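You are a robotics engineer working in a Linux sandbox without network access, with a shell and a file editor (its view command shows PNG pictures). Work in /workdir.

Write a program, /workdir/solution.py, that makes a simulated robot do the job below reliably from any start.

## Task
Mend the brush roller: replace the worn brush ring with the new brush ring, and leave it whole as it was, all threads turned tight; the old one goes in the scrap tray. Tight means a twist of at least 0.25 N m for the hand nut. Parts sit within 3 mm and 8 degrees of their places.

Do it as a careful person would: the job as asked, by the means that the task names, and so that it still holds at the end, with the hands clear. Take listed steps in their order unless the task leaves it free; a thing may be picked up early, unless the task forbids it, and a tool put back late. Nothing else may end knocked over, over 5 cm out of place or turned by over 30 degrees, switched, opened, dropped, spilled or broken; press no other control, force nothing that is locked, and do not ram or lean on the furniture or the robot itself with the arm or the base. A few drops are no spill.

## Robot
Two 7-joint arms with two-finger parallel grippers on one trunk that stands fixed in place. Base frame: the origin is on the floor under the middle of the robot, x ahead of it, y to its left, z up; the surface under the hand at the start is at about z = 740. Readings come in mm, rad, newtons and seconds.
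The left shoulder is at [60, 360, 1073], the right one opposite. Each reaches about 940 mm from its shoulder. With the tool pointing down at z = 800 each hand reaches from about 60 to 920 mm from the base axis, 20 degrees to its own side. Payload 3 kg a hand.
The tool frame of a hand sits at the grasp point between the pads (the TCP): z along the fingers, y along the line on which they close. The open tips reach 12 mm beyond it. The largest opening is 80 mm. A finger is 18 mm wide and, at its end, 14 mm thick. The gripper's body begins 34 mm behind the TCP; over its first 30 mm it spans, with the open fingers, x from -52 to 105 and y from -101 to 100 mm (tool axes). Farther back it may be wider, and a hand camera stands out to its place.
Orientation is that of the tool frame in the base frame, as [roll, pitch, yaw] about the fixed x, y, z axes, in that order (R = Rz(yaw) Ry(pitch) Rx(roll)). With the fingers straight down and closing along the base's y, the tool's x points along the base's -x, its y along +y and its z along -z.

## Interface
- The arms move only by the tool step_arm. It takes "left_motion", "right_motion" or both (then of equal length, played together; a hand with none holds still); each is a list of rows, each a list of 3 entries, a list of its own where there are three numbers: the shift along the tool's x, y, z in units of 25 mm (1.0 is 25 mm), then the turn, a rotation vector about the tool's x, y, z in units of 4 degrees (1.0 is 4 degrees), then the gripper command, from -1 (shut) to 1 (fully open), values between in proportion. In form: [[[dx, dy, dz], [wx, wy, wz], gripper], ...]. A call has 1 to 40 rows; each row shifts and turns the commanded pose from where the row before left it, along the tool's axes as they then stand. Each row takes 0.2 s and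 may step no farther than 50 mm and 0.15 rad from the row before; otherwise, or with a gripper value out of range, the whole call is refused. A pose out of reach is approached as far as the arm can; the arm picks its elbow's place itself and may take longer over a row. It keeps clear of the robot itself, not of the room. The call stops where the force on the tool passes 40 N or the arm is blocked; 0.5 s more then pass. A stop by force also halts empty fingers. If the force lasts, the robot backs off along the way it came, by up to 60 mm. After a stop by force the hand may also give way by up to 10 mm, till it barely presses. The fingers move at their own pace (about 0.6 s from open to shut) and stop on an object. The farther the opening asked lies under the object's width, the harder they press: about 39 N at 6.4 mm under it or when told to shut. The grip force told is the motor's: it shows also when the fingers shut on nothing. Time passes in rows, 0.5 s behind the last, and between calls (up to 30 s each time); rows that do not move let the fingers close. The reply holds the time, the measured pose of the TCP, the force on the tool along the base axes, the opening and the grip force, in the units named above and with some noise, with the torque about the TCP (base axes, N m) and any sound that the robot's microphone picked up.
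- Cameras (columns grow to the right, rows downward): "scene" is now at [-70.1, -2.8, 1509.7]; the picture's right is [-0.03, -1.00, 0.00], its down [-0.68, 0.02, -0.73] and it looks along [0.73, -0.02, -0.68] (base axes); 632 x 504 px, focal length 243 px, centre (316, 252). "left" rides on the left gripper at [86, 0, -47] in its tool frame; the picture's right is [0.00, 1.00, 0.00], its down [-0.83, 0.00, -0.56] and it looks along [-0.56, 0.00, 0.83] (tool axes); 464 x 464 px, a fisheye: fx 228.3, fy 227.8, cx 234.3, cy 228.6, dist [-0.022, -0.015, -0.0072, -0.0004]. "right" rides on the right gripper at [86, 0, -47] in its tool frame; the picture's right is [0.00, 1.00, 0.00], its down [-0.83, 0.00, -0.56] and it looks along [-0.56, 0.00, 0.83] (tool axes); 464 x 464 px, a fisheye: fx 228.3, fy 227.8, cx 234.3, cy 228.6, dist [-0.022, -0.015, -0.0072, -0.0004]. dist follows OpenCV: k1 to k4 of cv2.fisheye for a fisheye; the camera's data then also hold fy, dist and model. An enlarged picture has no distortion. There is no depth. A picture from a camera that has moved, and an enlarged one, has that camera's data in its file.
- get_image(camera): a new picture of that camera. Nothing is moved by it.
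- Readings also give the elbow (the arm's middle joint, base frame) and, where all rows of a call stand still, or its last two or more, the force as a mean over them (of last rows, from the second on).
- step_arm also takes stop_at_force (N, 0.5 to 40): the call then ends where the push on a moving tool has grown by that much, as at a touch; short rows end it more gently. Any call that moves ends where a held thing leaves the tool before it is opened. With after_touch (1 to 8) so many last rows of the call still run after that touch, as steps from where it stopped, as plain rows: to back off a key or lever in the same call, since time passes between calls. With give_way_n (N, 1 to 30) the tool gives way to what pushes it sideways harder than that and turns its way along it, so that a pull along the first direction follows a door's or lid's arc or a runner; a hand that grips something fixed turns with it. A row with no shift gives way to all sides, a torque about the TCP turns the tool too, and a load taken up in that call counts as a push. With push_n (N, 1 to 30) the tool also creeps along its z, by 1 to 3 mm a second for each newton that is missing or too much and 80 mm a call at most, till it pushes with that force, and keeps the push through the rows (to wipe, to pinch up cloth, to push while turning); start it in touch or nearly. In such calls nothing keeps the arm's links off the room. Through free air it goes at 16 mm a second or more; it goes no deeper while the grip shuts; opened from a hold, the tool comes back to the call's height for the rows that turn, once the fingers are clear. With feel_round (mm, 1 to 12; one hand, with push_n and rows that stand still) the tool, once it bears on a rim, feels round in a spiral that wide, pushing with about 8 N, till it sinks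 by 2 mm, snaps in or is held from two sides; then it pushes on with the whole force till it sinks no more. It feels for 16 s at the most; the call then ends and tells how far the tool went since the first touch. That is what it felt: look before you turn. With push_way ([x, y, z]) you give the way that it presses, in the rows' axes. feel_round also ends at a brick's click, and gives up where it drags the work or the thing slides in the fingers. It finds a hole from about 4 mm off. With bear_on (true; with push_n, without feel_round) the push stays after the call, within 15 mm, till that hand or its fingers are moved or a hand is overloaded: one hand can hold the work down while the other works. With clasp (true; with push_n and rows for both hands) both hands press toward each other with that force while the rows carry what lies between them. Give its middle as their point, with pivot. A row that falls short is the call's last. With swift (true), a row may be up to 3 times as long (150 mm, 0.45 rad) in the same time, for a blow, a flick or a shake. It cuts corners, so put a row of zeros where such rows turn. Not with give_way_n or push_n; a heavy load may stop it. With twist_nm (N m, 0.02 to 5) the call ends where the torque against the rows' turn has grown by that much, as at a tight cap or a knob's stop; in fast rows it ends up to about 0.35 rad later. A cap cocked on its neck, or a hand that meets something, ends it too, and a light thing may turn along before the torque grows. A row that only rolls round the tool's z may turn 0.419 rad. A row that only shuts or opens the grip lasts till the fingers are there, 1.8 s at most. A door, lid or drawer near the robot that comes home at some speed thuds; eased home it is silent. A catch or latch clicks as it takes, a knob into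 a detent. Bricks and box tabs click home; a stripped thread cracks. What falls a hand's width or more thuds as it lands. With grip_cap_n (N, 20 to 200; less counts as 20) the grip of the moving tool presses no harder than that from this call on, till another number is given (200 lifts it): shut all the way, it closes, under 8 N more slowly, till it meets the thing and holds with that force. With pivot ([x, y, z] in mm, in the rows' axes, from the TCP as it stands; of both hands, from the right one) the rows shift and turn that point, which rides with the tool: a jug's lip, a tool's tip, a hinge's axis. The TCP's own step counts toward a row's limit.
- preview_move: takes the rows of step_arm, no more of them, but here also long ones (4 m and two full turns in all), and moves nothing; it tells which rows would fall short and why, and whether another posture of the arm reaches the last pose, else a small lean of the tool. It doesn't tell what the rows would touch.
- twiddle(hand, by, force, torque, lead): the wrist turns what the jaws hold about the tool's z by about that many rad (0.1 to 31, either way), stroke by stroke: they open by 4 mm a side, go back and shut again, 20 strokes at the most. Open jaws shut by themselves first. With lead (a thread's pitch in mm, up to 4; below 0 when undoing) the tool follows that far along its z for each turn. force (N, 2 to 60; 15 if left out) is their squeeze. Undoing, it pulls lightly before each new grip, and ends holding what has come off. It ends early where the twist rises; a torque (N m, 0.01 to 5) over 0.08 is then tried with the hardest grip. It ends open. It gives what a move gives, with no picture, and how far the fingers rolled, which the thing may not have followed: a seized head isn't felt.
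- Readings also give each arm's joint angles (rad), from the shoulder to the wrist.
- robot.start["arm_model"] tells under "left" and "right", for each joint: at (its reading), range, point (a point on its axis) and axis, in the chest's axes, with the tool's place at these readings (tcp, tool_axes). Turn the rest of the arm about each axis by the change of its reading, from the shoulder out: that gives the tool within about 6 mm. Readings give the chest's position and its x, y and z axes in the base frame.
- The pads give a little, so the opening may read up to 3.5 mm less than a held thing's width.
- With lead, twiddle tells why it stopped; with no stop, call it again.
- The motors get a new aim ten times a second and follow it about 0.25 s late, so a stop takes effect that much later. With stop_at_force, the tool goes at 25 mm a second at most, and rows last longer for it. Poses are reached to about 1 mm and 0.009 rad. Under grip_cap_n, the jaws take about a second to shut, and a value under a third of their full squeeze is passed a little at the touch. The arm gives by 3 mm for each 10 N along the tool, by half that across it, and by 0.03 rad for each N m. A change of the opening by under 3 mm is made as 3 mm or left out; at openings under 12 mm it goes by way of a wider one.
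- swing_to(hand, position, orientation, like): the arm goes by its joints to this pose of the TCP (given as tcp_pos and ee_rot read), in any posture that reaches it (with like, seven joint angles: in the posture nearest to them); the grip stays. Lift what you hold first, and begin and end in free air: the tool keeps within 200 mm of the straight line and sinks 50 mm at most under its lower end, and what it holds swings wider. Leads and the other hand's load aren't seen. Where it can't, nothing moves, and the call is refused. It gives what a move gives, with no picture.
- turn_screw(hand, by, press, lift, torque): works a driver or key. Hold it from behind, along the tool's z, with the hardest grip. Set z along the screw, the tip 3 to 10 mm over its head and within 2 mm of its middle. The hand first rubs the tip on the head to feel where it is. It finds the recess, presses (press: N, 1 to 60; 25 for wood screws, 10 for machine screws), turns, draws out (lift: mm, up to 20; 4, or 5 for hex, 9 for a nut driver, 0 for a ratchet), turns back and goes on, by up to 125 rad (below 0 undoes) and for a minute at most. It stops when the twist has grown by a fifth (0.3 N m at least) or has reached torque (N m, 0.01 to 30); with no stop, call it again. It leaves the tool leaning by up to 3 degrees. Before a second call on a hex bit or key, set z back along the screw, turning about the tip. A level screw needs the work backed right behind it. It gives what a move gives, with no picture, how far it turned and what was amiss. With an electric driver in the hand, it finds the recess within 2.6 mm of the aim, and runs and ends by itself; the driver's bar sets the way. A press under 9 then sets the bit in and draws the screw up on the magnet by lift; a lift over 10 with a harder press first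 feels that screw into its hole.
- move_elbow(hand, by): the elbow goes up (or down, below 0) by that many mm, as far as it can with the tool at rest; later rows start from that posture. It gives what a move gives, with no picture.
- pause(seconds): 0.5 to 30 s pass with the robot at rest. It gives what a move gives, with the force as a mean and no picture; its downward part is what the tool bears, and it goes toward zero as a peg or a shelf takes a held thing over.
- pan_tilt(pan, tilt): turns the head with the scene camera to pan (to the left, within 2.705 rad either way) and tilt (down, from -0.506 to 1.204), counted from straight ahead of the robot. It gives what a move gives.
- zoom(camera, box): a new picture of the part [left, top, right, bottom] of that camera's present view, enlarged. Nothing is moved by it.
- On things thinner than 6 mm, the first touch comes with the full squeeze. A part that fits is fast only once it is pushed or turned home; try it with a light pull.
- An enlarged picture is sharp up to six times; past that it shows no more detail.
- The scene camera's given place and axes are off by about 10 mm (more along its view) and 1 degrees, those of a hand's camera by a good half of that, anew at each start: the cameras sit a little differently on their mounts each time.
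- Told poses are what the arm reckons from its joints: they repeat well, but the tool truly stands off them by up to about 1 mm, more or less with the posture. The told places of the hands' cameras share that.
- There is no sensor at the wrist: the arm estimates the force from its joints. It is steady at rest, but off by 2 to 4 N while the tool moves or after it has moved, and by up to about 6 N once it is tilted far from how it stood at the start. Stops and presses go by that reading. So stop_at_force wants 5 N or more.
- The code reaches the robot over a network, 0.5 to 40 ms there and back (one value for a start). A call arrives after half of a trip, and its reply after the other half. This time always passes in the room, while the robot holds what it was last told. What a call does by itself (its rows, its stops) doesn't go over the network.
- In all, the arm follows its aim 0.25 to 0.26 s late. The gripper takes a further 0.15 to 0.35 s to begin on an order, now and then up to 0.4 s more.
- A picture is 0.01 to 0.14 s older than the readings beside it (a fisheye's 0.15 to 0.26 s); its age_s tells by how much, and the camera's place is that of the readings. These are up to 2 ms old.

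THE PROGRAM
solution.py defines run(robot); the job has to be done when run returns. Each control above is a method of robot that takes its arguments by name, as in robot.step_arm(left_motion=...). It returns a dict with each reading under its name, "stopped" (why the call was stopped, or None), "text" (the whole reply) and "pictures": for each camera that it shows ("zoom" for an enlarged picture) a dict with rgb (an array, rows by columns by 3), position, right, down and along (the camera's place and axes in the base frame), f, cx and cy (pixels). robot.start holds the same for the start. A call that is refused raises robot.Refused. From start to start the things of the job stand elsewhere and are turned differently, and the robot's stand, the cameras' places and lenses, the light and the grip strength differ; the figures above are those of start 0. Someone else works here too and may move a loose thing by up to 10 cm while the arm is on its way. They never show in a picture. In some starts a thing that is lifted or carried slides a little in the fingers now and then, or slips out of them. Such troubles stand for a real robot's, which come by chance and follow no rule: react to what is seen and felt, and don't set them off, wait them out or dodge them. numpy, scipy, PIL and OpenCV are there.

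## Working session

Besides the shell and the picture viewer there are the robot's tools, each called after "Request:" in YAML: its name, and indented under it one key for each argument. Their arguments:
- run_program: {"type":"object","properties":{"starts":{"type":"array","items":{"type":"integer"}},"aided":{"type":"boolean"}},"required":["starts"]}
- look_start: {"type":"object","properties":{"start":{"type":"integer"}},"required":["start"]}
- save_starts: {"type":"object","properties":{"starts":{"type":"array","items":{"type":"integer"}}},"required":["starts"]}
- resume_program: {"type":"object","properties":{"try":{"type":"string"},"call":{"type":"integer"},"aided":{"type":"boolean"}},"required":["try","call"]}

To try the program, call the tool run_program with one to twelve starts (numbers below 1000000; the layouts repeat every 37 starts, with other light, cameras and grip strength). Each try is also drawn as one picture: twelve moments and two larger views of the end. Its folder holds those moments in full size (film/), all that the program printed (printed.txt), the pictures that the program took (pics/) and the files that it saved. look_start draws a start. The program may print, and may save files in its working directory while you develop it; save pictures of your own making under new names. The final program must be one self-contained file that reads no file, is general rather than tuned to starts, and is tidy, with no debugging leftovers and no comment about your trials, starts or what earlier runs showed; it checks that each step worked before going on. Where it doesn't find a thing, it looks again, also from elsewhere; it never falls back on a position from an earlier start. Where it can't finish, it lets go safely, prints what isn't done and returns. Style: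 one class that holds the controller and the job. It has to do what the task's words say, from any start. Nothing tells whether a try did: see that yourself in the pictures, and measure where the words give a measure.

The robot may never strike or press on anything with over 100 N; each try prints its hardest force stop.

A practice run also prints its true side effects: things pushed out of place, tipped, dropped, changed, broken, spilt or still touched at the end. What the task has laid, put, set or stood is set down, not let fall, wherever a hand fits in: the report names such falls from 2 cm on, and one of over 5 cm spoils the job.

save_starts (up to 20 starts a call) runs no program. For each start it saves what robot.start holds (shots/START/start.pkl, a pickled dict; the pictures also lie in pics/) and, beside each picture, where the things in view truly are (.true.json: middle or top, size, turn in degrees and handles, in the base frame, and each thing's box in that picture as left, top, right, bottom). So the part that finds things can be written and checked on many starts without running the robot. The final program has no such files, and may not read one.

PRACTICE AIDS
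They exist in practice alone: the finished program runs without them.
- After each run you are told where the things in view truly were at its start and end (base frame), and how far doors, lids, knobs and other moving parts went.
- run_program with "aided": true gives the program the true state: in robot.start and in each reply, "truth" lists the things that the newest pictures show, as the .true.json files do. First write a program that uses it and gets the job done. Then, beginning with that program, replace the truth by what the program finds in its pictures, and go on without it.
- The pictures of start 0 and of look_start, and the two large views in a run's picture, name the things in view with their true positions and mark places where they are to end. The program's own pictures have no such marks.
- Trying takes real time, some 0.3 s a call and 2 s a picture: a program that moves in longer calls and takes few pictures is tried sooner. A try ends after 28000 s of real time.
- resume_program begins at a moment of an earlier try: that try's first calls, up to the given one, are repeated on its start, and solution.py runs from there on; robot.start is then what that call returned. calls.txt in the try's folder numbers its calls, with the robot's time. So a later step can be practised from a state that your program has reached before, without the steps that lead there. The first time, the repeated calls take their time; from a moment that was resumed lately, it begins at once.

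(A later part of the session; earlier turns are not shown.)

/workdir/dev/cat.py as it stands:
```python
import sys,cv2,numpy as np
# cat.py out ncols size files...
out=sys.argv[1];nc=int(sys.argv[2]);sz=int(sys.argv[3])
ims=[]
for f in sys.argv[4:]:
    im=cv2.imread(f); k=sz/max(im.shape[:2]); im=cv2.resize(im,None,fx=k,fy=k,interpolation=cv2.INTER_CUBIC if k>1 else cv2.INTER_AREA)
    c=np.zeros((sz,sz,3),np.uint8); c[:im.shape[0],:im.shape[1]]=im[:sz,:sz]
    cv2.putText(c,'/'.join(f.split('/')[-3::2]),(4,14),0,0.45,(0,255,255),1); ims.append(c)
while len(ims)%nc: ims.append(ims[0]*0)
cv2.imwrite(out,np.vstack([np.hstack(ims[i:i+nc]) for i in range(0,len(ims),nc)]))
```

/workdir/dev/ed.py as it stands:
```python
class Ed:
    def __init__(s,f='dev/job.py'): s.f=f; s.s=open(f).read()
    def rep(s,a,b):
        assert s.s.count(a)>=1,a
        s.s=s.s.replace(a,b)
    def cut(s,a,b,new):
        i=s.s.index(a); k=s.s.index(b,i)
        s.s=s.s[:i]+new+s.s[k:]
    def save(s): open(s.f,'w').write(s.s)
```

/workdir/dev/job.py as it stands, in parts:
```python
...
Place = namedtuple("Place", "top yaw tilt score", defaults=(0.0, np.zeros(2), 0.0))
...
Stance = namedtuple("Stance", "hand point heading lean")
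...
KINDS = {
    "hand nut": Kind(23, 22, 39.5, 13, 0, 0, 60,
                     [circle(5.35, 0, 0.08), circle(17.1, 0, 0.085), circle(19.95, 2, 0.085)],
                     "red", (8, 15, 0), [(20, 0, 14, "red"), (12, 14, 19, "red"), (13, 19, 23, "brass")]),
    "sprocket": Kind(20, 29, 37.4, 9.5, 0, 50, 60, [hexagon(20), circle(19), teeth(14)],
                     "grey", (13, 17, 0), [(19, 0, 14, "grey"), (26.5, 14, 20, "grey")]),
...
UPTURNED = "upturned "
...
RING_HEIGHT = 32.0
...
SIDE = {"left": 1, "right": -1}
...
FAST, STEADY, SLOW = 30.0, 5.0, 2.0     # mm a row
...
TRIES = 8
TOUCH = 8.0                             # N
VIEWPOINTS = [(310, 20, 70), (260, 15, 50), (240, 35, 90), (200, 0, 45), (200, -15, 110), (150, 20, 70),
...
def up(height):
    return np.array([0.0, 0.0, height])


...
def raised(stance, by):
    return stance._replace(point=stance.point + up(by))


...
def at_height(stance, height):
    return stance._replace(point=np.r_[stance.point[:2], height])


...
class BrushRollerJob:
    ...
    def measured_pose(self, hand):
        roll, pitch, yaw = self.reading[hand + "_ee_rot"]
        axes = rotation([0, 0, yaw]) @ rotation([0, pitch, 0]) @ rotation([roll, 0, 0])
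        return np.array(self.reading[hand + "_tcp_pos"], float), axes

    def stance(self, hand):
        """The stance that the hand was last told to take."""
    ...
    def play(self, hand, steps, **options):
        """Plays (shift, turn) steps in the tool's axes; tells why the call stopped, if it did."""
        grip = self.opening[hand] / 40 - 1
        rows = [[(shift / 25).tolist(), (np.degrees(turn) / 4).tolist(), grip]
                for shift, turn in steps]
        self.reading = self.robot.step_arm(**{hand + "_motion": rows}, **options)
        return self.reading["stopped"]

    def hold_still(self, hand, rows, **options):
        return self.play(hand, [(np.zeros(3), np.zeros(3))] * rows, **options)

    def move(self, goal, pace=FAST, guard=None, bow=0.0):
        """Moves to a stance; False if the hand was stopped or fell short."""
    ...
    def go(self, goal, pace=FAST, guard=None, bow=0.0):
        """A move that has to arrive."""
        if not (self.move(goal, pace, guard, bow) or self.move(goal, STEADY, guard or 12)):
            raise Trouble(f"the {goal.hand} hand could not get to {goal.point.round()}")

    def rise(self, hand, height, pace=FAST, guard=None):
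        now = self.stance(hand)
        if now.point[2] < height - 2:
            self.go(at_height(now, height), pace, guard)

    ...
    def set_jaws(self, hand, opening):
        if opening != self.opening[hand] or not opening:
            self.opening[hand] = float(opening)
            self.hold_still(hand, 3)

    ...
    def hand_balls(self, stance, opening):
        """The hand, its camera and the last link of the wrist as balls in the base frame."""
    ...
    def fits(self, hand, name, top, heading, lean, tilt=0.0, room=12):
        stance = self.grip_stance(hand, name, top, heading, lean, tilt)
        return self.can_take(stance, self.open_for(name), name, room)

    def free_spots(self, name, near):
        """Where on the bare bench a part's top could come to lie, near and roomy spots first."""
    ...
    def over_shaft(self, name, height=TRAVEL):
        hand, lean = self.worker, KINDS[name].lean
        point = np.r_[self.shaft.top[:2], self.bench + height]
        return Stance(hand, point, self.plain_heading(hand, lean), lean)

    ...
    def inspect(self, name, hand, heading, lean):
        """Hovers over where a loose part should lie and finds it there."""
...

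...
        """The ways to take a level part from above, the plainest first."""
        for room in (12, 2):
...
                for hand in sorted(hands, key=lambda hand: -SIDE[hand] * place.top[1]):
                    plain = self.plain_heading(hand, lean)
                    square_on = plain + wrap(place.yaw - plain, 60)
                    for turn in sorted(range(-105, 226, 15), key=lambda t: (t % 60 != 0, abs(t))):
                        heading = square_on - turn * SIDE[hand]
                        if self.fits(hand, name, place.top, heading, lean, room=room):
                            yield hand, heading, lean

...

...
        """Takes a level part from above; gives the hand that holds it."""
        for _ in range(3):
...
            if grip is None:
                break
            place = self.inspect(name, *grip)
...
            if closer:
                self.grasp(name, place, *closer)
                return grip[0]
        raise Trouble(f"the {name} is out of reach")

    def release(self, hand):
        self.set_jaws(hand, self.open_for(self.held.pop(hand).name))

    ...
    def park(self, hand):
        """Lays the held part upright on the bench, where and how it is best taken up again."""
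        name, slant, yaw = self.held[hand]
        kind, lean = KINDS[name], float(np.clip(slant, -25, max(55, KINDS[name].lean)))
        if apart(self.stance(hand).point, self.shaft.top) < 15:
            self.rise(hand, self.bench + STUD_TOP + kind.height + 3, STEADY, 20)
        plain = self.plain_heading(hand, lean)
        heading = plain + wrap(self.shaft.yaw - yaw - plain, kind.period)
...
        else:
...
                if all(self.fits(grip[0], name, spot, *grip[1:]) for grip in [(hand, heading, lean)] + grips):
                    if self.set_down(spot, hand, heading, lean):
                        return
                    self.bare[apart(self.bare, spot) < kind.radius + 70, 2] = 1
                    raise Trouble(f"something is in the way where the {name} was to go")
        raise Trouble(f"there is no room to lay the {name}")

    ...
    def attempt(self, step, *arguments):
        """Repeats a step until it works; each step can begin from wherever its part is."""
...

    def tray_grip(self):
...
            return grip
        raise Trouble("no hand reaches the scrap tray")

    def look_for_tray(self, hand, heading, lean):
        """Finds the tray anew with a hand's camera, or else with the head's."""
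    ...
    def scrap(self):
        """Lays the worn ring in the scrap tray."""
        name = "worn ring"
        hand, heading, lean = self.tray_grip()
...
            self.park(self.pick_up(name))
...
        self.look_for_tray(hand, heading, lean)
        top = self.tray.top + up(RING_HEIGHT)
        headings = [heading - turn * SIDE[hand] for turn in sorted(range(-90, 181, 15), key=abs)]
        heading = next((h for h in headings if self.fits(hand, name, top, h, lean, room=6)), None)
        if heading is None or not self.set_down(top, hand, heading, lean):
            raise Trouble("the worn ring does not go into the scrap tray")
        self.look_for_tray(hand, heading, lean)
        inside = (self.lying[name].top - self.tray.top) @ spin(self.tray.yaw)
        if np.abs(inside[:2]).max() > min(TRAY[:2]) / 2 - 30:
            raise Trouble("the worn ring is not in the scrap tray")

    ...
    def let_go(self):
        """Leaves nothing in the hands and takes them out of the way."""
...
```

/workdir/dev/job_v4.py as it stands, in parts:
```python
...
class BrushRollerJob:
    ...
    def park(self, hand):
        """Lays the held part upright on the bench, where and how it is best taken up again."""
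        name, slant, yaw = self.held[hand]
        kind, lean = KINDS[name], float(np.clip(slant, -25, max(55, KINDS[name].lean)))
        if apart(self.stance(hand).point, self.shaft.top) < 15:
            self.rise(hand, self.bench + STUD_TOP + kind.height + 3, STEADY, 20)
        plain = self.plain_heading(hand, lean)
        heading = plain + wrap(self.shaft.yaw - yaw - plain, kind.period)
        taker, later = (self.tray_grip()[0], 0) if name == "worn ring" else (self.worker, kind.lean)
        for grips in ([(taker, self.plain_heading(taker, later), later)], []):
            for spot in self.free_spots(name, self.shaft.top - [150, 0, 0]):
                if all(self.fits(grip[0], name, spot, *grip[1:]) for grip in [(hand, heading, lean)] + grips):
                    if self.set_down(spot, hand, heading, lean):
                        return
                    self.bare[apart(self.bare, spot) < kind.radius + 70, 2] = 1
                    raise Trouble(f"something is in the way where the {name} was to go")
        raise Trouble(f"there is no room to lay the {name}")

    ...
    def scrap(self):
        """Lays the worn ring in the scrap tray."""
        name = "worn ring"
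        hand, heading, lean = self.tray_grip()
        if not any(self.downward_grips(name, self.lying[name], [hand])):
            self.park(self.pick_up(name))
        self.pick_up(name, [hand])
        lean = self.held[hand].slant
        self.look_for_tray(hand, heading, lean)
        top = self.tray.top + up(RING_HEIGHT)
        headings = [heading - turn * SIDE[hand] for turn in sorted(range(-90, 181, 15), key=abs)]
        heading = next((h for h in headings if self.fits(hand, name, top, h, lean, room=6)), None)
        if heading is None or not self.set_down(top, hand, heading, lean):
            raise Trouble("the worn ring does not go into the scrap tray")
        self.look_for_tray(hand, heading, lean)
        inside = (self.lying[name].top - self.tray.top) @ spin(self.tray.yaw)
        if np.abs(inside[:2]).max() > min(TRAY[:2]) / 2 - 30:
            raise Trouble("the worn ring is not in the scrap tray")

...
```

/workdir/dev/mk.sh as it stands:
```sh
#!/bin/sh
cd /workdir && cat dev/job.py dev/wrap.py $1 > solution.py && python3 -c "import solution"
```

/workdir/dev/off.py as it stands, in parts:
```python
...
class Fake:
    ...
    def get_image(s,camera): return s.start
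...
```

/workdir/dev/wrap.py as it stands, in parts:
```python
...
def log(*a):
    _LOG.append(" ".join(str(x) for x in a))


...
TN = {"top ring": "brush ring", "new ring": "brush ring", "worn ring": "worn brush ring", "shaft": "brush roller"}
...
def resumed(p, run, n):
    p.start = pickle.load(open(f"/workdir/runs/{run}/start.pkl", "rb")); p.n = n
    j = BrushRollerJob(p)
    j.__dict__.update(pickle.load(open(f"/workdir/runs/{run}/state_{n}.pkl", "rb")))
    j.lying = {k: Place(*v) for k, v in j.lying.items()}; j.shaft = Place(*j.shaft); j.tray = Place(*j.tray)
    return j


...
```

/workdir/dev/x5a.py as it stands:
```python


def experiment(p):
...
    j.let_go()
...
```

```bash
cd /workdir && python3 - <<'EOF'
import sys; sys.path.insert(0,'dev')
from ed import Ed
e=Ed()
e.cut('''    def downward_grips(''','''                for hand in sorted(hands''','''    def downward_grips(self, name, place, hands=SIDE, leans=LEANS):
        """The ways to take a level part from above, the plainest first."""
        for room in (12, 2):
            for lean in (35, 45) if KINDS[name].offset else leans:
''')
e.rep('''TRIES = 8
''','''LEANS = (0, 20, 35, -20, 50, -35)
TRIES = 8
''')
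e.cut('''    def pick_up(''','''            if closer:''','''    def pick_up(self, name, hands=SIDE, leans=LEANS):
        """Takes a level part from above; gives the hand that holds it."""
        for _ in range(3):
            grip = next(self.downward_grips(name, self.lying[name], hands, leans), None)
            if grip is None:
                break
            place = self.inspect(name, *grip)
            closer = next(self.downward_grips(name, place, [grip[0]], leans), None)
''')
e.cut('''        taker, later = (self.tray_grip''','''                if all(self.fits(grip[0]''','''        if name == "worn ring":
            later, near = self.tray_grip(), (self.tray.top + [400, 0, 0]) / 2
        else:
            later, near = (self.worker, *self.over_shaft(name)[2:]), self.shaft.top - [150, 0, 0]
        for grips in ([later], []):
            for spot in self.free_spots(name, near):
''')
e.cut('''    def tray_grip(''','''            return grip
''','''    def tray_grip(self):
        for grip in self.downward_grips("worn ring", Place(self.tray.top + up(RING_HEIGHT))):
''')
e.cut('''        if not any(self.downward_grips(name, self.lying[name], [hand])):''','''        self.look_for_tray(hand, heading, lean)
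        top =''','''        if not any(self.downward_grips(name, self.lying[name], [hand], [lean])):
            self.park(self.pick_up(name))
        self.pick_up(name, [hand], [lean])
''')
e.save()
EOF
cat > dev/x5.py <<'EOF'


def experiment(p):
    j = resumed(p, RUN, N)
    j.attempt(j.scrap)
    j.let_go()
EOF
(cat dev/x5.py; echo 'RUN, N = "024_start10", 212') > dev/x5a.py; dev/mk.sh dev/x5a.py
```

```text
(no output)
```

Request:
resume_program:
  try: "runs/024_start10"
  call: 212
  aided: true

```text
start 10: the program ran to its end; ended at 712 s after 120 calls; force stops 0; side effects: none; picture: runs/026_start10/film.png
truly, at the start (base frame, mm): brush ring middle [747.0, 40.0, 790.0], turned -90.0 degrees; brush ring middle [806.0, 369.0, 756.0], turned -100.0 degrees; brush ring middle [747.0, 40.0, 878.0], turned -90.0 degrees; end disc middle [747.0, 40.0, 902.0], turned -90.0 degrees; sprocket middle [747.0, 40.0, 920.0], turned -90.0 degrees; hand nut middle [747.0, 40.0, 941.0], turned -90.0 degrees; worn brush ring middle [747.0, 40.0, 834.0], turned -90.0 degrees; scrap tray top [767.0, -166.0, 744.0], turned -98.0 degrees
truly, at the end (base frame, mm): brush ring middle [747.0, 40.0, 790.0], turned -90.0 degrees; spacer middle [746.0, 40.0, 812.0], turned -90.0 degrees; brush ring middle [806.0, 369.0, 756.0], turned -100.0 degrees; spacer middle [587.0, -138.0, 746.0], turned -90.0 degrees; brush ring middle [627.0, 200.0, 756.0], turned -90.0 degrees; end disc middle [507.0, -40.0, 748.0], turned -90.0 degrees; sprocket middle [547.0, 119.0, 750.0], turned -90.0 degrees; hand nut middle [568.0, 40.0, 751.0], turned -90.0 degrees; worn brush ring middle [770.0, -167.0, 760.0], turned -90.0 degrees; scrap tray top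 [767.0, -166.0, 744.0], turned -98.0 degrees
trying again: the worn ring is not seen clearly by the right hand
END 332 calls, clock 712.2 cpu 12
```

```bash
cd /workdir && cut -c1-330 runs/026*/log.txt; (cat dev/x5.py; echo 'RUN, N = "024_start8", 269') > dev/x5a.py; dev/mk.sh dev/x5a.py
```

```text
STATE 212 scrap ()
[212 t=0] scrap
[212 t=0] pick_up worn ring
[212 t=0] inspect worn ring right 180.57194314486068 0
[214 t=483] calibrate right worn ring [507.3 240.4 771. ]
      inspect TROUBLE the worn ring is not seen clearly by the right hand
      pick_up TROUBLE the worn ring is not seen clearly by the right hand
      scrap TROUBLE the worn ring is not seen clearly by the right hand
PRINT trying again: the worn ring is not seen clearly by the right hand
[242 t=535] search worn ring [507.3 240.4 771. ]
[245 t=548] candidates left worn ring [507.3 240.4 771. ]
      -> [array([538.3, 310.4, 771. ]), array([537.3, 307.4, 771. ]), array([533.3, 306.4, 755. ])] cpu 0.8
[246 t=548] examine worn ring [538.3 310.4 771. ]
[248 t=552] sight left worn ring [538.3 310.4 771. ] 30 xyzwt
      -> [539.4 309.3 771.9] yaw 4.1 tilt [-0.6  0.5] score 0.89 ERR [-0.6  0.3 -0.1] yawerr 0.1 truetilt 0 cpu 0.3
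[249 t=552] sight left upturned worn ring [538.3 310.4 771. ] 30 xyzwt
      -> [540.5 310.3 764.1] yaw 3.5 tilt [-7.4  6.6] score 0.69 ERR [ 0.5  1.3 -7.9] yawerr -0.5 truetilt 0 cpu 0.2
      -> True cpu 0.6
      truth: [('worn brush ring', [540.0, 309.0, 756.0], 0)]
      truth: [('worn brush ring', [540.0, 309.0, 756.0], 0)]
[250 t=552] scrap
[250 t=552] pick_up worn ring
[250 t=552] inspect worn ring left -175.873532247411 0
[253 t=561] sight left worn ring [539.4 309.3 771. ]
      -> [540.6 309.6 771. ] yaw 3.6 tilt [0. 0.] score 0.70 ERR [ 0.6  0.6 -1. ] yawerr -0.4 truetilt 0 cpu 0.3
[254 t=561] grasp worn ring left -176.38199458835305 0
      gap [41.3, 80.1]
[259 t=570] park left
[259 t=570] set_down [ 567.  -240.3  771. ] left -180.4095435095905 0.0
   SHORT Stance(hand='left', point=array([ 567. , -240.3,  765.5]), heading=-180.4095435095905, lean=0.0) (2.0, 8.0) {} at [ 567.1 -241.1  769.6] -180.5 -0.2 joints [0.794, 1.227, 0.15, 0.878, -0.169, 1.044, 0.922] ['clock: 583.2', 'left_tcp_pos: [567.1, -241.1, 773.6]']
   SHORT Stance(hand='left', point=array([ 567.1, -241.1,  844.5]), heading=np.float64(-180.4920490287055), lean=np.float64(-0.1718875565381932)) (30.0, None, 0.0) {} at [ 566.8 -240.1  840.2] -180.5 -0.2 joints [0.784, 1.08, 0.157, 0.963, -0.159, 1.105, 0.922] ['clock: 586.9', 'left_tcp_pos: [566.8, -240.1, 844.2]']
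[267 t=588] inspect worn ring left -180.4095435095905 0.0
[268 t=589] sight left worn ring [ 567.  -240.3  771. ]
      -> [ 566.6 -241.   771. ] yaw -0.1 tilt [0. 0.] score 0.72 ERR [ 0.6  0.  -1. ] yawerr -0.1 truetilt 0 cpu 0.3
[269 t=589] pick_up worn ring
[269 t=589] inspect worn ring right 179.91045269762714 0
[271 t=599] calibrate right worn ring [ 566.6 -241.   771. ]
      -> [ 566.3 -242.4  772.1] mount [-3.6 -2.5 -2.9 -0.   0.  -0.1] true (array([ 566., -241.,  772.]), -90.0, 0)
[308 t=672] sight right worn ring [ 566.6 -241.   771. ]
      -> [ 567.2 -242.5  771. ] yaw -0.5 tilt [0. 0.] score 0.86 ERR [ 1.2 -1.5 -1. ] yawerr -0.5 truetilt 0 cpu 0.3
[309 t=672] grasp worn ring right 179.46356342496676 0
      gap [63.3, 41.3]
[314 t=680] look_for_tray right 180.0 0
      -> Place(top=array([ 771. , -168.3,  743. ]), yaw=84, tilt=array([0., 0.]), score=1.4657351970672607) [([767.0, -166.0, 744.0], -98.0)]
[317 t=685] set_down [ 771.  -168.3  775. ] right 180.0 0
   SHORT Stance(hand='right', point=array([ 771.6, -167.8,  848.5]), heading=np.float64(180.0341390540989), lean=np.float64(-0.11459170435927994)) (30.0, None, 0.0) {} at [ 770.8 -168.3  844.4] 180.0 0.2 joints [0.065, 0.873, 0.271, 1.356, -0.251, 0.951, 0.389] ['clock: 697.2', 'left_tcp_pos: [399.1, 450.0, 1141.7]']
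[324 t=698] inspect worn ring right 180.0 0
[325 t=699] sight right worn ring [ 771.  -168.3  775. ]
      -> [ 771.1 -168.9  775. ] yaw -0.1 tilt [0. 0.] score 0.89 ERR [ 1.1 -1.9 -1. ] yawerr -0.1 truetilt 0 cpu 0.3
[326 t=699] look_for_tray right 180.0 0
      -> Place(top=array([ 767. , -168.3,  743. ]), yaw=84, tilt=array([0., 0.]), score=1.1264138221740723) [([767.0, -166.0, 744.0], -98.0)]
PRINT END 332 calls, clock 712.2 cpu 12
```

Request:
resume_program:
  try: "runs/024_start8"
  call: 269
  aided: true

```text
start 8: the program ran to its end; ended at 694 s after 48 calls; force stops 0; side effects: none; picture: runs/027_start8/film.png
truly, at the start (base frame, mm): brush ring middle [747.0, 90.0, 790.0], turned -90.0 degrees; brush ring middle [803.0, 363.0, 756.0], turned -170.0 degrees; brush ring middle [747.0, 90.0, 878.0], turned -90.0 degrees; end disc middle [747.0, 90.0, 902.0], turned -90.0 degrees; sprocket middle [747.0, 90.0, 920.0], turned -90.0 degrees; hand nut middle [747.0, 90.0, 941.0], turned -90.0 degrees; worn brush ring middle [747.0, 90.0, 834.0], turned -90.0 degrees; scrap tray top [849.0, -98.0, 744.0], turned -61.0 degrees
truly, at the end (base frame, mm): brush ring middle [747.0, 90.0, 790.0], turned -90.0 degrees; spacer middle [747.0, 90.0, 812.0], turned -90.0 degrees; brush ring middle [803.0, 363.0, 756.0], turned -170.0 degrees; spacer middle [607.0, 232.0, 746.0], turned -90.0 degrees; brush ring middle [608.0, -71.0, 756.0], turned -90.0 degrees; end disc middle [507.0, 9.0, 748.0], turned -90.0 degrees; sprocket middle [547.0, 170.0, 750.0], turned -90.0 degrees; hand nut middle [567.0, 90.0, 751.0], turned -49.0 degrees; worn brush ring middle [859.0, -96.0, 760.0], turned 148.0 degrees; scrap tray top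 [849.0, -98.0, 744.0], turned -61.0 degrees
END 317 calls, clock 693.9 cpu 5
```

```bash
cd /workdir && cut -c1-330 runs/027*/log.txt
```

```text
STATE 269 scrap ()
[269 t=0] scrap
[269 t=0] pick_up worn ring
[269 t=0] inspect worn ring right 119.98352734737372 20
[271 t=602] calibrate right worn ring [507.5 270.2 772.7]
      -> [509.2 270.5 772.1] mount [-0.9  2.8 -9.5 -0.  -0.6  0.3] true (array([507., 270., 772.]), -90.0, 0)
[292 t=641] sight right worn ring [507.5 270.2 772.7]
      -> [508.6 270.9 772.7] yaw 0.6 tilt [0. 0.] score 0.94 ERR [1.6 0.9 0.7] yawerr 0.6 truetilt 0 cpu 0.3
[293 t=641] grasp worn ring right 120.58575630352902 20
      gap [63.4, 41.3]
[298 t=650] look_for_tray right 360.0 20
      -> Place(top=array([858.8, -97.7, 744.7]), yaw=114, tilt=array([0., 0.]), score=1.3295531272888184) [([849.0, -98.0, 744.0], -61.0)]
[302 t=664] set_down [858.8 -97.7 776.7] right 360.0 20
   [306 t=673] step_arm stopped: stopped in row 9 (right hand): the force on the tool changed by as much as was asked; the commanded pose now lies on the row's line, as far along as the tool got
[308 t=676] inspect worn ring right 360.0 20
[310 t=678] sight right worn ring [858.8 -97.7 776.7]
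      -> [861.9 -96.3 776.7] yaw -1.8 tilt [0. 0.] score 0.85 ERR [ 2.9 -0.3  0.7] yawerr 0.2 truetilt 0 cpu 0.3
[311 t=678] look_for_tray right 360.0 20
      -> Place(top=array([854.8, -97.7, 744.7]), yaw=120, tilt=array([0., 0.]), score=1.1601067781448364) [([849.0, -98.0, 744.0], -61.0)]
PRINT END 317 calls, clock 693.9 cpu 5
```

```bash
cd /workdir && cat > dev/x6.py <<'EOF'


def drop(j, name, tilt, spot, height=135):
    h = j.worker
    j.attempt(j.take_up, name) if KINDS[name].lean else j.attempt(j.pick_up, name, [h])
    slant = j.held[h].slant
    st = Stance(h, np.r_[spot, j.bench + 262], -270. * SIDE[h], float(slant - tilt))
    j.rise(h, j.bench + 262); j.go(st, bow=0.1)
    low = j.hand_balls(st, 80); low = (low[:, 2] - low[:, 3]).min()
    low = min(low, st.point[2] - 55)
    j.go(raised(st, -(low - j.bench - 12)))
    log("DROP from", j.stance(h))
    j.release(h); j.hold_still(h, 5)
    j.rise(h, j.bench + 262)
    j.lost[name] = st.point
    j.robot.get_image(camera=h)


def truth(j, name):
    return [(t["centre"], t["yaw"], t["tilt"]) for t in j.robot.truth if t["name"] == TN.get(name, name) and "centre" in t]


def experiment(p):
    j = resumed(p, RUN, N)
    for name, tilt in CASES:
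        try:
            spot = next(j.free_spots(name, np.array([480., 0])))[:2]
            drop(j, name, tilt, spot)
            log("=== DROPPED", name, tilt, truth(j, name))
            j.attempt(j.recover)
            log("=== RECOVERED", name, j.lying.get(name), truth(j, name))
        except Trouble as t:
            log("=== FAILED", name, t); break
    j.let_go()
EOF
grep STATE runs/024_start9/log.txt; (cat dev/x6.py; echo 'RUN, N, CASES = "024_start9", 0, [("top ring", 160), ("end disc", 150)]') > dev/x6a.py
```

```text
STATE 25 take_off ('hand nut',)
STATE 50 take_off ('sprocket',)
STATE 79 take_off ('end disc',)
STATE 107 take_off ('top ring',)
STATE 138 take_off ('spacer',)
STATE 170 take_off ('worn ring',)
STATE 221 measure_shaft ()
STATE 224 scrap ()
STATE 279 put_on ('new ring',)
STATE 320 put_on ('spacer',)
STATE 339 put_on ('top ring',)
STATE 359 put_on ('end disc',)
STATE 379 put_on ('sprocket',)
STATE 398 put_on ('hand nut',)
```

```bash
cd /workdir && (cat dev/x6.py; echo 'RUN, N, CASES = "024_start9", 279, [("top ring", 160), ("end disc", 150)]') > dev/x6a.py; dev/mk.sh dev/x6a.py
```

```text
(no output)
```

Request:
resume_program:
  try: "runs/024_start9"
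  call: 279
  aided: true

```text
start 9: the program ran to its end; ended at 673 s after 28 calls; force stops 0; side effects: none; picture: runs/028_start9/film.png
truly, at the start (base frame, mm): brush ring middle [647.0, 40.0, 790.0], turned -90.0 degrees; brush ring middle [717.0, 256.0, 756.0], turned 38.0 degrees; brush ring middle [647.0, 40.0, 878.0], turned -90.0 degrees; end disc middle [647.0, 40.0, 902.0], turned -90.0 degrees; sprocket middle [647.0, 40.0, 920.0], turned -90.0 degrees; hand nut middle [647.0, 40.0, 941.0], turned -90.0 degrees; worn brush ring middle [647.0, 40.0, 834.0], turned -90.0 degrees; scrap tray top [676.0, -153.0, 744.0], turned -93.0 degrees; scrap tray middle [676.0, -153.0, 757.0], turned -93.0 degrees
truly, at the end (base frame, mm): brush ring middle [647.0, 40.0, 790.0], turned -90.0 degrees; spacer middle [647.0, 40.0, 812.0], turned -90.0 degrees; brush ring middle [717.0, 256.0, 756.0], turned 38.0 degrees; spacer middle [387.0, -39.0, 746.0], turned -90.0 degrees; brush ring middle [527.0, 219.0, 756.0], turned -90.0 degrees; end disc middle [487.0, -79.0, 748.0], turned -90.0 degrees; sprocket middle [456.0, 127.0, 750.0], turned -85.0 degrees; hand nut middle [447.0, 41.0, 751.0], turned -105.0 degrees; worn brush ring middle [677.0, -152.0, 760.0], turned -95.0 degrees; scrap tray top [676.0, -153.0, 744.0], turned -93.0 degrees; air elbow middle [571.0, 532.0, 764.0], turned -90.0 degrees; air elbow middle [571.0, 580.0, 764.0], turned -90.0 degrees; soft finger middle [666.0, 508.0, 797.0], turned -90.0 degrees; soft finger middle [666.0, 566.0, 797.0], turned -90.0 degrees
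END 307 calls, clock 672.5 cpu 2
```

```bash
cd /workdir && cut -c1-260 runs/028*/log.txt | head -120
```

```text
STATE 279 take_up ('top ring',)
[279 t=0] inspect top ring left -89.4580447855563 55
[282 t=612] sight left top ring [527.9 219.  772. ]
      -> [527.6 219.  772. ] yaw -0.0 tilt [0. 0.] score 1.04 ERR [-0.4 -0.  -0. ] yawerr -0.0 truetilt 0 cpu 0.4
[283 t=612] grasp top ring left -89.44413510985854 55
      gap [41.2, 62.8]
   SHORT Stance(hand='left', point=array([ 386.7, -160.2, 1002. ]), heading=-270.0, lean=-105.0) (30.0, None, 0.1) {} at [ 390.6  -81.7 1003.3] -236.0 -73.9 joints [2.32, -1.719, -1.672, 2.578, -2.857, 0.846, 1.213] ['clock: 636.0', 'left_tcp_pos: [388.5, -78.
   SHORT Stance(hand='left', point=array([ 386.7, -160.2, 1002. ]), heading=-270.0, lean=-105.0) (5.0, 12) {} at [ 391.7  -89.  1006.9] -239.5 -75.5 joints [2.335, -1.724, -1.676, 2.532, -2.861, 0.752, 1.192] ['clock: 637.1', 'left_tcp_pos: [389.7, -85.7, 1007
=== FAILED top ring the left hand could not get to [ 387. -160. 1002.]
[292 t=637] park left
[292 t=637] set_down [526.7 219.8 772. ] left -89.99999999999999 55.0
   [297 t=654] step_arm stopped: stopped in row 9 (left hand): the force on the tool changed by as much as was asked; the commanded pose now lies on the row's line, as far along as the tool got
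[299 t=657] inspect top ring left -89.99999999999999 55.0
[302 t=661] sight left top ring [526.7 219.8 772. ]
      -> [526.6 219.6 772. ] yaw -0.1 tilt [0. 0.] score 1.01 ERR [-0.4  0.6 -0. ] yawerr -0.1 truetilt 0 cpu 0.4
PRINT END 307 calls, clock 672.5 cpu 2
```

```bash
cd /workdir && python3 - <<'EOF'
import sys; sys.path.insert(0,'dev')
from ed import Ed
e=Ed('dev/x6.py')
e.cut('def drop(','def truth(','''def drop(j, name, roll, spot, lean=90., height=125):
    h = j.worker
    if name.startswith(UPTURNED): name = name[len(UPTURNED):]
    j.attempt(j.take_up, name) if KINDS[name].lean else j.attempt(j.pick_up, name, [h], [35])
    st = Stance(h, np.r_[spot, j.bench + 262], -90. * SIDE[h], lean)
    j.rise(h, j.bench + 262); j.go(st, bow=0.1); j.go(at_height(st, j.bench + 190))
    aim = j.aim[h]
    n = int(abs(roll) / 15)
    turn = np.array([0, 0, np.radians(15.) * SIDE[h] * (-1)])
    q = j.reading[h + "_joint angles"][6]
    j.play(h, [(np.zeros(3), turn)] * n)
    down = j.measured_pose(h)[1].T @ up(-(190 - height) / 5)
    j.play(h, [(down, np.zeros(3))] * 5)
    log("DROP from", j.measured_pose(h)[0], q, j.reading[h + "_joint angles"], j.reading["stopped"])
    j.release(h); j.hold_still(h, 5)
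    j.play(h, [(-down, np.zeros(3))] * 5)
    j.play(h, [(np.zeros(3), -turn)] * n)
    j.aim[h] = j.measured_pose(h)
    j.rise(h, j.bench + 262)
    j.lost[name] = st.point
    j.robot.get_image(camera="scene")


''')
e.save()
EOF
(cat dev/x6.py; echo 'RUN, N, CASES = "024_start9", 279, [("top ring", 180), ("end disc", 180)]') > dev/x6a.py; dev/mk.sh dev/x6a.py
```

```text
(no output)
```

Request:
resume_program:
  try: "runs/024_start9"
  call: 279
  aided: true

```text
start 9: the program ran to its end; ended at 642 s after 19 calls; force stops 0; side effects: none; picture: runs/029_start9/film.png
truly, at the start (base frame, mm): brush ring middle [647.0, 40.0, 790.0], turned -90.0 degrees; brush ring middle [717.0, 256.0, 756.0], turned 38.0 degrees; brush ring middle [647.0, 40.0, 878.0], turned -90.0 degrees; end disc middle [647.0, 40.0, 902.0], turned -90.0 degrees; sprocket middle [647.0, 40.0, 920.0], turned -90.0 degrees; hand nut middle [647.0, 40.0, 941.0], turned -90.0 degrees; worn brush ring middle [647.0, 40.0, 834.0], turned -90.0 degrees; scrap tray top [676.0, -153.0, 744.0], turned -93.0 degrees; scrap tray middle [676.0, -153.0, 757.0], turned -93.0 degrees
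truly, at the end (base frame, mm): brush ring middle [647.0, 40.0, 790.0], turned -90.0 degrees; spacer middle [647.0, 40.0, 812.0], turned -90.0 degrees; brush ring middle [717.0, 256.0, 756.0], turned 38.0 degrees; spacer middle [387.0, -39.0, 746.0], turned -90.0 degrees; brush ring middle [344.0, -423.0, 756.0], turned -99.0 degrees; end disc middle [487.0, -79.0, 748.0], turned -90.0 degrees; sprocket middle [456.0, 127.0, 750.0], turned -85.0 degrees; hand nut middle [447.0, 41.0, 751.0], turned -105.0 degrees; worn brush ring middle [677.0, -152.0, 760.0], turned -95.0 degrees; scrap tray top [676.0, -153.0, 744.0], turned -93.0 degrees; scrap tray middle [676.0, -153.0, 757.0], turned -93.0 degrees
n.py", line 234, in play
    self.reading = self.robot.step_arm(**{hand + "_motion": rows}, **options)
                   ~~~~~~~~~~~~~~~~~~~^^^^^^^^^^^^^^^^^^^^^^^^^^^^^^^^^^^^^^^
  File "solution.py", line 1338, in call
    r = f(**kw); s.n += 1
           ~~~~~~~~~~~~^^
Refused: row 1 steps farther than a row can; nothing moved

END 297 calls, clock 642.1 cpu 1
```

```bash
cd /workdir && cut -c1-260 runs/029*/log.txt | head -120
```

```text
STATE 279 take_up ('top ring',)
[279 t=0] inspect top ring left -89.4580447855563 55
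[282 t=612] sight left top ring [527.9 219.  772. ]
      -> [527.5 219.1 772. ] yaw -0.1 tilt [0. 0.] score 1.03 ERR [-0.5  0.1 -0. ] yawerr -0.1 truetilt 0 cpu 0.4
[283 t=612] grasp top ring left -89.49506355626212 55
      gap [41.2, 62.8]
DROP from [ 384.  -156.7  912.8] 0.223 [-0.49, 1.735, 1.428, 2.059, 2.218, 0.044, 2.082] None
   [294] heard: thud
PRINT n.py", line 234, in play
    self.reading = self.robot.step_arm(**{hand + "_motion": rows}, **options)
                   ~~~~~~~~~~~~~~~~~~~^^^^^^^^^^^^^^^^^^^^^^^^^^^^^^^^^^^^^^^
  File "solution.py", line 1338, in call
    r = f(**kw); s.n += 1
           ~~~~~~~~~~~~^^
Refused: row 1 steps farther than a row can; nothing moved

PRINT END 297 calls, clock 642.1 cpu 1
```

```bash
cd /workdir && python3 - <<'EOF'
import sys; sys.path.insert(0,'dev')
from ed import Ed
e=Ed('dev/x6.py')
e.rep("n = int(abs(roll) / 15)","n = int(abs(roll) / 7.5)")
e.rep("np.radians(15.) * SIDE[h] * (-1)","np.radians(7.5) * SIDE[h]")
e.save()
EOF
(cat dev/x6.py; echo 'RUN, N, CASES = "024_start9", 279, [("top ring", 180), ("end disc", 180)]') > dev/x6a.py; dev/mk.sh dev/x6a.py
```

```text
(no output)
```

Request:
resume_program:
  try: "runs/024_start9"
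  call: 279
  aided: true

```text
start 9: the program ran to its end; ended at 721 s after 57 calls; force stops 0; side effects: none; picture: runs/030_start9/film.png
truly, at the start (base frame, mm): brush ring middle [647.0, 40.0, 790.0], turned -90.0 degrees; brush ring middle [717.0, 256.0, 756.0], turned 38.0 degrees; brush ring middle [647.0, 40.0, 878.0], turned -90.0 degrees; end disc middle [647.0, 40.0, 902.0], turned -90.0 degrees; sprocket middle [647.0, 40.0, 920.0], turned -90.0 degrees; hand nut middle [647.0, 40.0, 941.0], turned -90.0 degrees; worn brush ring middle [647.0, 40.0, 834.0], turned -90.0 degrees; scrap tray top [676.0, -153.0, 744.0], turned -93.0 degrees; scrap tray middle [676.0, -153.0, 757.0], turned -93.0 degrees
truly, at the end (base frame, mm): brush ring middle [647.0, 40.0, 790.0], turned -90.0 degrees; spacer middle [647.0, 40.0, 812.0], turned -90.0 degrees; brush ring middle [717.0, 256.0, 756.0], turned 38.0 degrees; spacer middle [387.0, -39.0, 746.0], turned -90.0 degrees; brush ring middle [347.0, -262.0, 756.0], turned 99.0 degrees; end disc middle [483.0, -152.0, 748.0], turned 87.0 degrees; sprocket middle [456.0, 127.0, 750.0], turned -85.0 degrees; hand nut middle [447.0, 41.0, 751.0], turned -105.0 degrees; worn brush ring middle [677.0, -152.0, 760.0], turned -95.0 degrees; scrap tray top [676.0, -153.0, 744.0], turned -93.0 degrees; air elbow middle [571.0, 532.0, 764.0], turned -90.0 degrees; air elbow middle [571.0, 580.0, 764.0], turned -90.0 degrees; soft finger middle [666.0, 508.0, 797.0], turned -90.0 degrees; soft finger middle [666.0, 566.0, 797.0], turned -90.0 degrees
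END 336 calls, clock 721.2 cpu 3
```

```bash
cd /workdir && cut -c1-260 runs/030*/log.txt | head -120
```

```text
STATE 279 take_up ('top ring',)
[279 t=0] inspect top ring left -89.4580447855563 55
[282 t=612] sight left top ring [527.9 219.  772. ]
      -> [527.8 220.1 772. ] yaw 0.0 tilt [0. 0.] score 1.02 ERR [-0.2  1.1 -0. ] yawerr 0.0 truetilt 0 cpu 0.4
[283 t=612] grasp top ring left -89.39075779126857 55
      gap [41.0, 62.8]
DROP from [ 388.1 -156.7  864.7] 0.225 [0.773, 0.585, 0.014, 2.253, 2.337, 1.356, -2.927] None
   [294] heard: thud
=== DROPPED top ring 180 [([647.0, 40.0, 790.0], -90.0, 0), ([717.0, 256.0, 756.0], 38.0, 0), ([347.0, -262.0, 756.0], 99.0, 0)]
STATE 299 recover ()
[301 t=652] search top ring [ 386.7 -160.2 1002. ]
[302 t=656] candidates left top ring [ 386.7 -160.2 1002. ]
      -> [array([ 345.7, -262.2,  772. ]), array([ 345.7, -261.2,  772. ]), array([ 344.7, -262.2,  756. ]), array([ 340.7, -330.2,  756. ]), array([ 344.7, -202.2,  756. ]), array([ 404.7, -262.2,  756. ])] cpu 0.9
[303 t=656] examine top ring [ 345.7 -262.2  772. ]
[305 t=661] sight left top ring [ 345.7 -262.2  772. ] 30 xyzwt
      -> [ 346.  -262.3  773.6] yaw 8.7 tilt [-0.3  0.1] score 0.96 ERR [-1.  -0.3  1.6] yawerr -0.3 truetilt 0 cpu 0.4
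[306 t=661] sight left upturned top ring [ 345.7 -262.2  772. ] 30 xyzwt
      -> [ 346.8 -261.4  764. ] yaw 9.3 tilt [-7.4  5.4] score 0.63 ERR [-0.2  0.6 -8. ] yawerr 0.3 truetilt 0 cpu 0.3
      -> True cpu 0.7
      truth: [('brush ring', [647.0, 40.0, 790.0], 0), ('brush ring', [717.0, 256.0, 756.0], 0), ('brush ring', [347.0, -262.0, 756.0], 0)]
      truth: [('brush ring', [647.0, 40.0, 790.0], 0), ('brush ring', [717.0, 256.0, 756.0], 0), ('brush ring', [347.0, -262.0, 756.0], 0)]
=== RECOVERED top ring Place(top=array([ 346. , -262.3,  772. ]), yaw=np.float64(8.692421036717576), tilt=array([0., 0.]), score=0.0) [([647.0, 40.0, 790.0], -90.0, 0), ([717.0, 256.0, 756.0], 38.0, 0), ([347.0, -262.0, 756.0], 99.0, 0)]
STATE 307 take_up ('end disc',)
[307 t=661] inspect end disc left -90.0 50
[309 t=666] sight left end disc [487.  -79.9 756. ]
      -> [487.1 -79.6 756. ] yaw 0.0 tilt [0. 0.] score 0.84 ERR [ 0.1 -0.6 -0. ] yawerr 0.0 truetilt 0 cpu 0.1
[310 t=666] grasp end disc left -90.0 50
      gap [37.6, 79.9]
DROP from [486.5 -56.7 865. ] 0.344 [0.314, 0.618, 0.169, 2.192, 1.976, 1.34, -2.868] None
=== DROPPED end disc 180 [([483.0, -152.0, 748.0], 87.0, 0)]
STATE 327 recover ()
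[328 t=704] search end disc [ 486.7  -60.2 1002. ]
[329 t=708] candidates left end disc [ 486.7  -60.2 1002. ]
      -> [array([ 481.7, -152.2,  756. ]), array([ 481.7, -152.2,  756. ]), array([ 482.7, -150.2,  748. ])] cpu 0.4
[330 t=708] examine end disc [ 481.7 -152.2  756. ]
[332 t=712] sight left end disc [ 481.7 -152.2  756. ] 30 xyzwt
      -> [ 482.1 -152.   755.3] yaw 0.0 tilt [0.4 0.9] score 0.85 ERR [-0.9 -0.  -0.7] yawerr 0.0 truetilt 0 cpu 0.2
[333 t=712] sight left upturned end disc [ 481.7 -152.2  756. ] 30 xyzwt
      -> [ 482.1 -152.   754.6] yaw 0.0 tilt [ 5.2 10.8] score 0.75 ERR [-0.9 -0.  -1.4] yawerr 0.0 truetilt 0 cpu 0.1
      -> True cpu 0.3
      truth: [('end disc', [483.0, -152.0, 748.0], 0)]
      truth: [('end disc', [483.0, -152.0, 748.0], 0)]
=== RECOVERED end disc Place(top=array([ 482.1, -152. ,  756. ]), yaw=0.0, tilt=array([0., 0.]), score=0.0) [([483.0, -152.0, 748.0], 87.0, 0)]
PRINT END 336 calls, clock 721.2 cpu 3
```

```bash
cd /workdir && ls runs/030_start9/pics | grep png; python3 dev/cat.py v.png 4 400 $(ls runs/030_start9/pics/*zoom*.png | tail -8)
```

```text
306_right.png
310_zoom.png
327_scene.png
331_zoom.png
334_zoom.png
335_zoom.png
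338_zoom.png
356_scene.png
359_zoom.png
362_zoom.png
363_zoom.png
```

View /workdir/v.png

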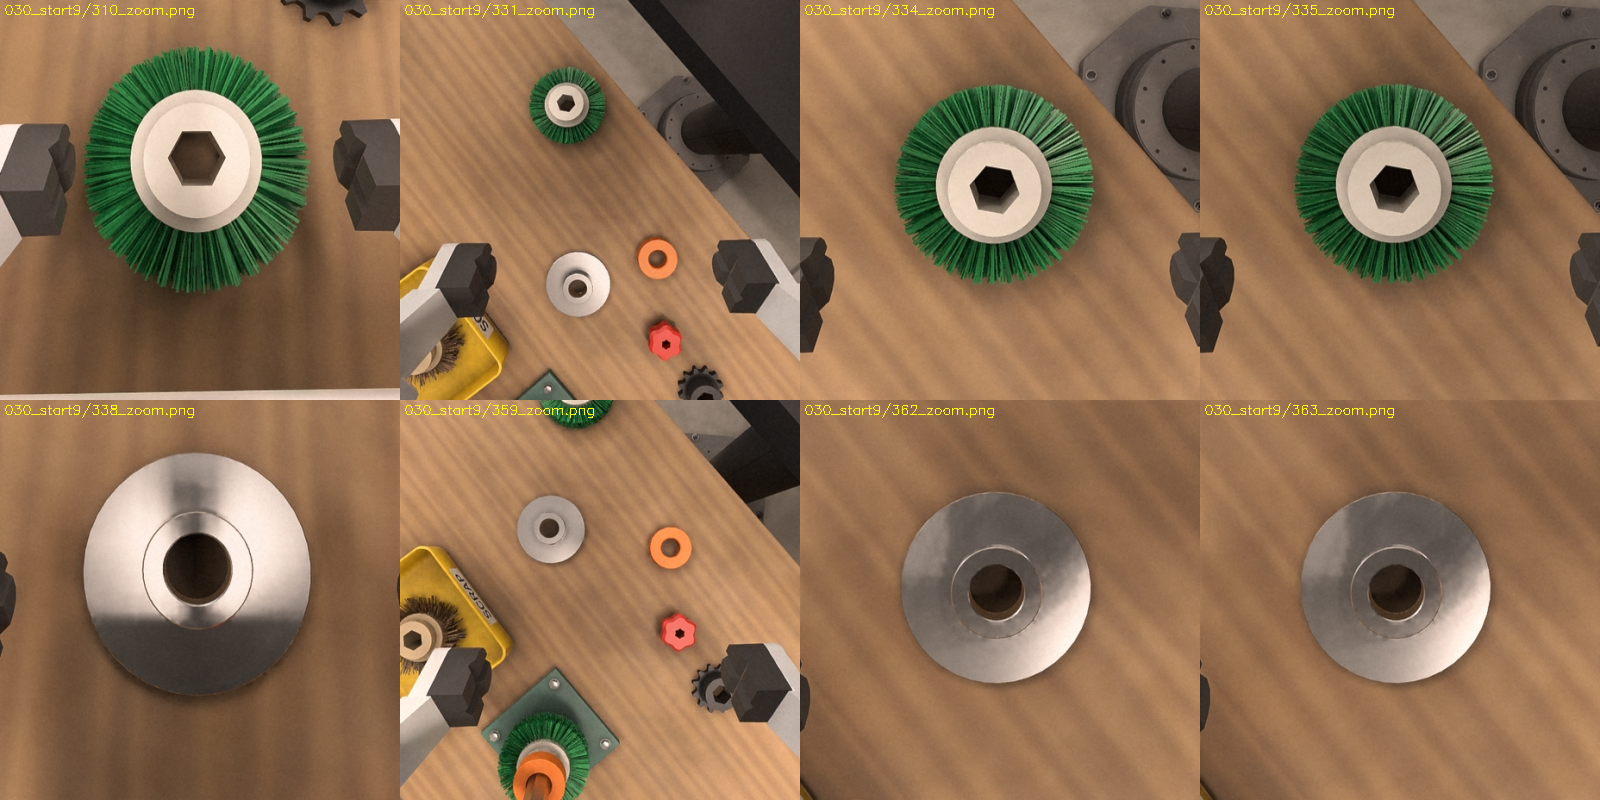

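```bash
cd /workdir && cat >> dev/x6.py <<'EOF'


def drop(j, name, tilt, spot):
    h = j.worker
    j.attempt(j.pick_up, name, [h], [-35])
    st = Stance(h, np.r_[spot, j.bench + 262], -90. * SIDE[h], tilt - 35.)
    j.rise(h, j.bench + 262); j.go(st, bow=0.1)
    j.go(at_height(st, j.bench + 80))
    j.move(at_height(st, j.bench + max(KINDS[name].radius, 25)), STEADY, 6)
    log("DROP from", j.stance(h))
    j.release(h); j.set_jaws(h, 80)
    s = j.stance(h)
    j.move(s._replace(point=s.point + [0, 90 * SIDE[h], 0]), 10)
    j.rise(h, j.bench + 262)
    j.lost[name] = st.point
    j.robot.get_image(camera="scene")
EOF
(cat dev/x6.py; echo 'RUN, N, CASES = "024_start9", 279, [("top ring", 115), ("end disc", 115)]') > dev/x6a.py; dev/mk.sh dev/x6a.py
```

```text
(no output)
```

Request:
resume_program:
  try: "runs/024_start9"
  call: 279
  aided: true

```text
start 9: the program ran to its end; ended at 794 s after 80 calls; force stops 0; side effects: none; picture: runs/031_start9/film.png
truly, at the start (base frame, mm): brush ring middle [647.0, 40.0, 790.0], turned -90.0 degrees; brush ring middle [717.0, 256.0, 756.0], turned 38.0 degrees; brush ring middle [647.0, 40.0, 878.0], turned -90.0 degrees; end disc middle [647.0, 40.0, 902.0], turned -90.0 degrees; sprocket middle [647.0, 40.0, 920.0], turned -90.0 degrees; hand nut middle [647.0, 40.0, 941.0], turned -90.0 degrees; worn brush ring middle [647.0, 40.0, 834.0], turned -90.0 degrees; scrap tray top [676.0, -153.0, 744.0], turned -93.0 degrees; scrap tray middle [676.0, -153.0, 757.0], turned -93.0 degrees
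truly, at the end (base frame, mm): brush ring middle [647.0, 40.0, 790.0], turned -90.0 degrees; spacer middle [647.0, 40.0, 812.0], turned -90.0 degrees; brush ring middle [717.0, 256.0, 756.0], turned 38.0 degrees; spacer middle [388.0, 36.0, 746.0], turned -91.0 degrees; brush ring middle [525.0, 221.0, 756.0], turned -151.0 degrees; end disc middle [487.0, -79.0, 748.0], turned -90.0 degrees; sprocket middle [456.0, 127.0, 750.0], turned -85.0 degrees; hand nut middle [447.0, 41.0, 751.0], turned -105.0 degrees; worn brush ring middle [677.0, -152.0, 760.0], turned -95.0 degrees; scrap tray top [676.0, -153.0, 744.0], turned -93.0 degrees; soft finger middle [666.0, 508.0, 797.0], turned -90.0 degrees; air elbow middle [571.0, 532.0, 764.0], turned -90.0 degrees; air elbow middle [571.0, 580.0, 764.0], turned -90.0 degrees; soft finger middle [666.0, 566.0, 797.0], turned -90.0 degrees; screw and elbow holder middle [577.0, 600.0, 748.0], turned -90.0 degrees; finger holder middle [667.0, 595.0, 751.0], turned -90.0 degrees
trying again: the upturned top ring slipped out of the fingers
trying again: the end disc is out of reach
trying again: the end disc is out of reach
trying again: the end disc is out of reach
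e "solution.py", line 1365, in g
    r = f(self, *a, **k)
  File "solution.py", line 981, in pick_up
    raise Trouble(f"the {name} is out of reach")
          ~~~~~~~^^^^^^^^^^^^^^^^^^^^^^^^^^^^^^^
  File "solution.py", line 1423, in _count
    if _seen[text] > (1 if "nut is not seen in its place" in text else 3): raise KeyboardInterrupt(text)
                                                                           ^^^^^^^^^^^^^^^^^^^^^^^^^^^^^
KeyboardInterrupt: the end disc is out of reach

END 359 calls, clock 794.1 cpu 6
```

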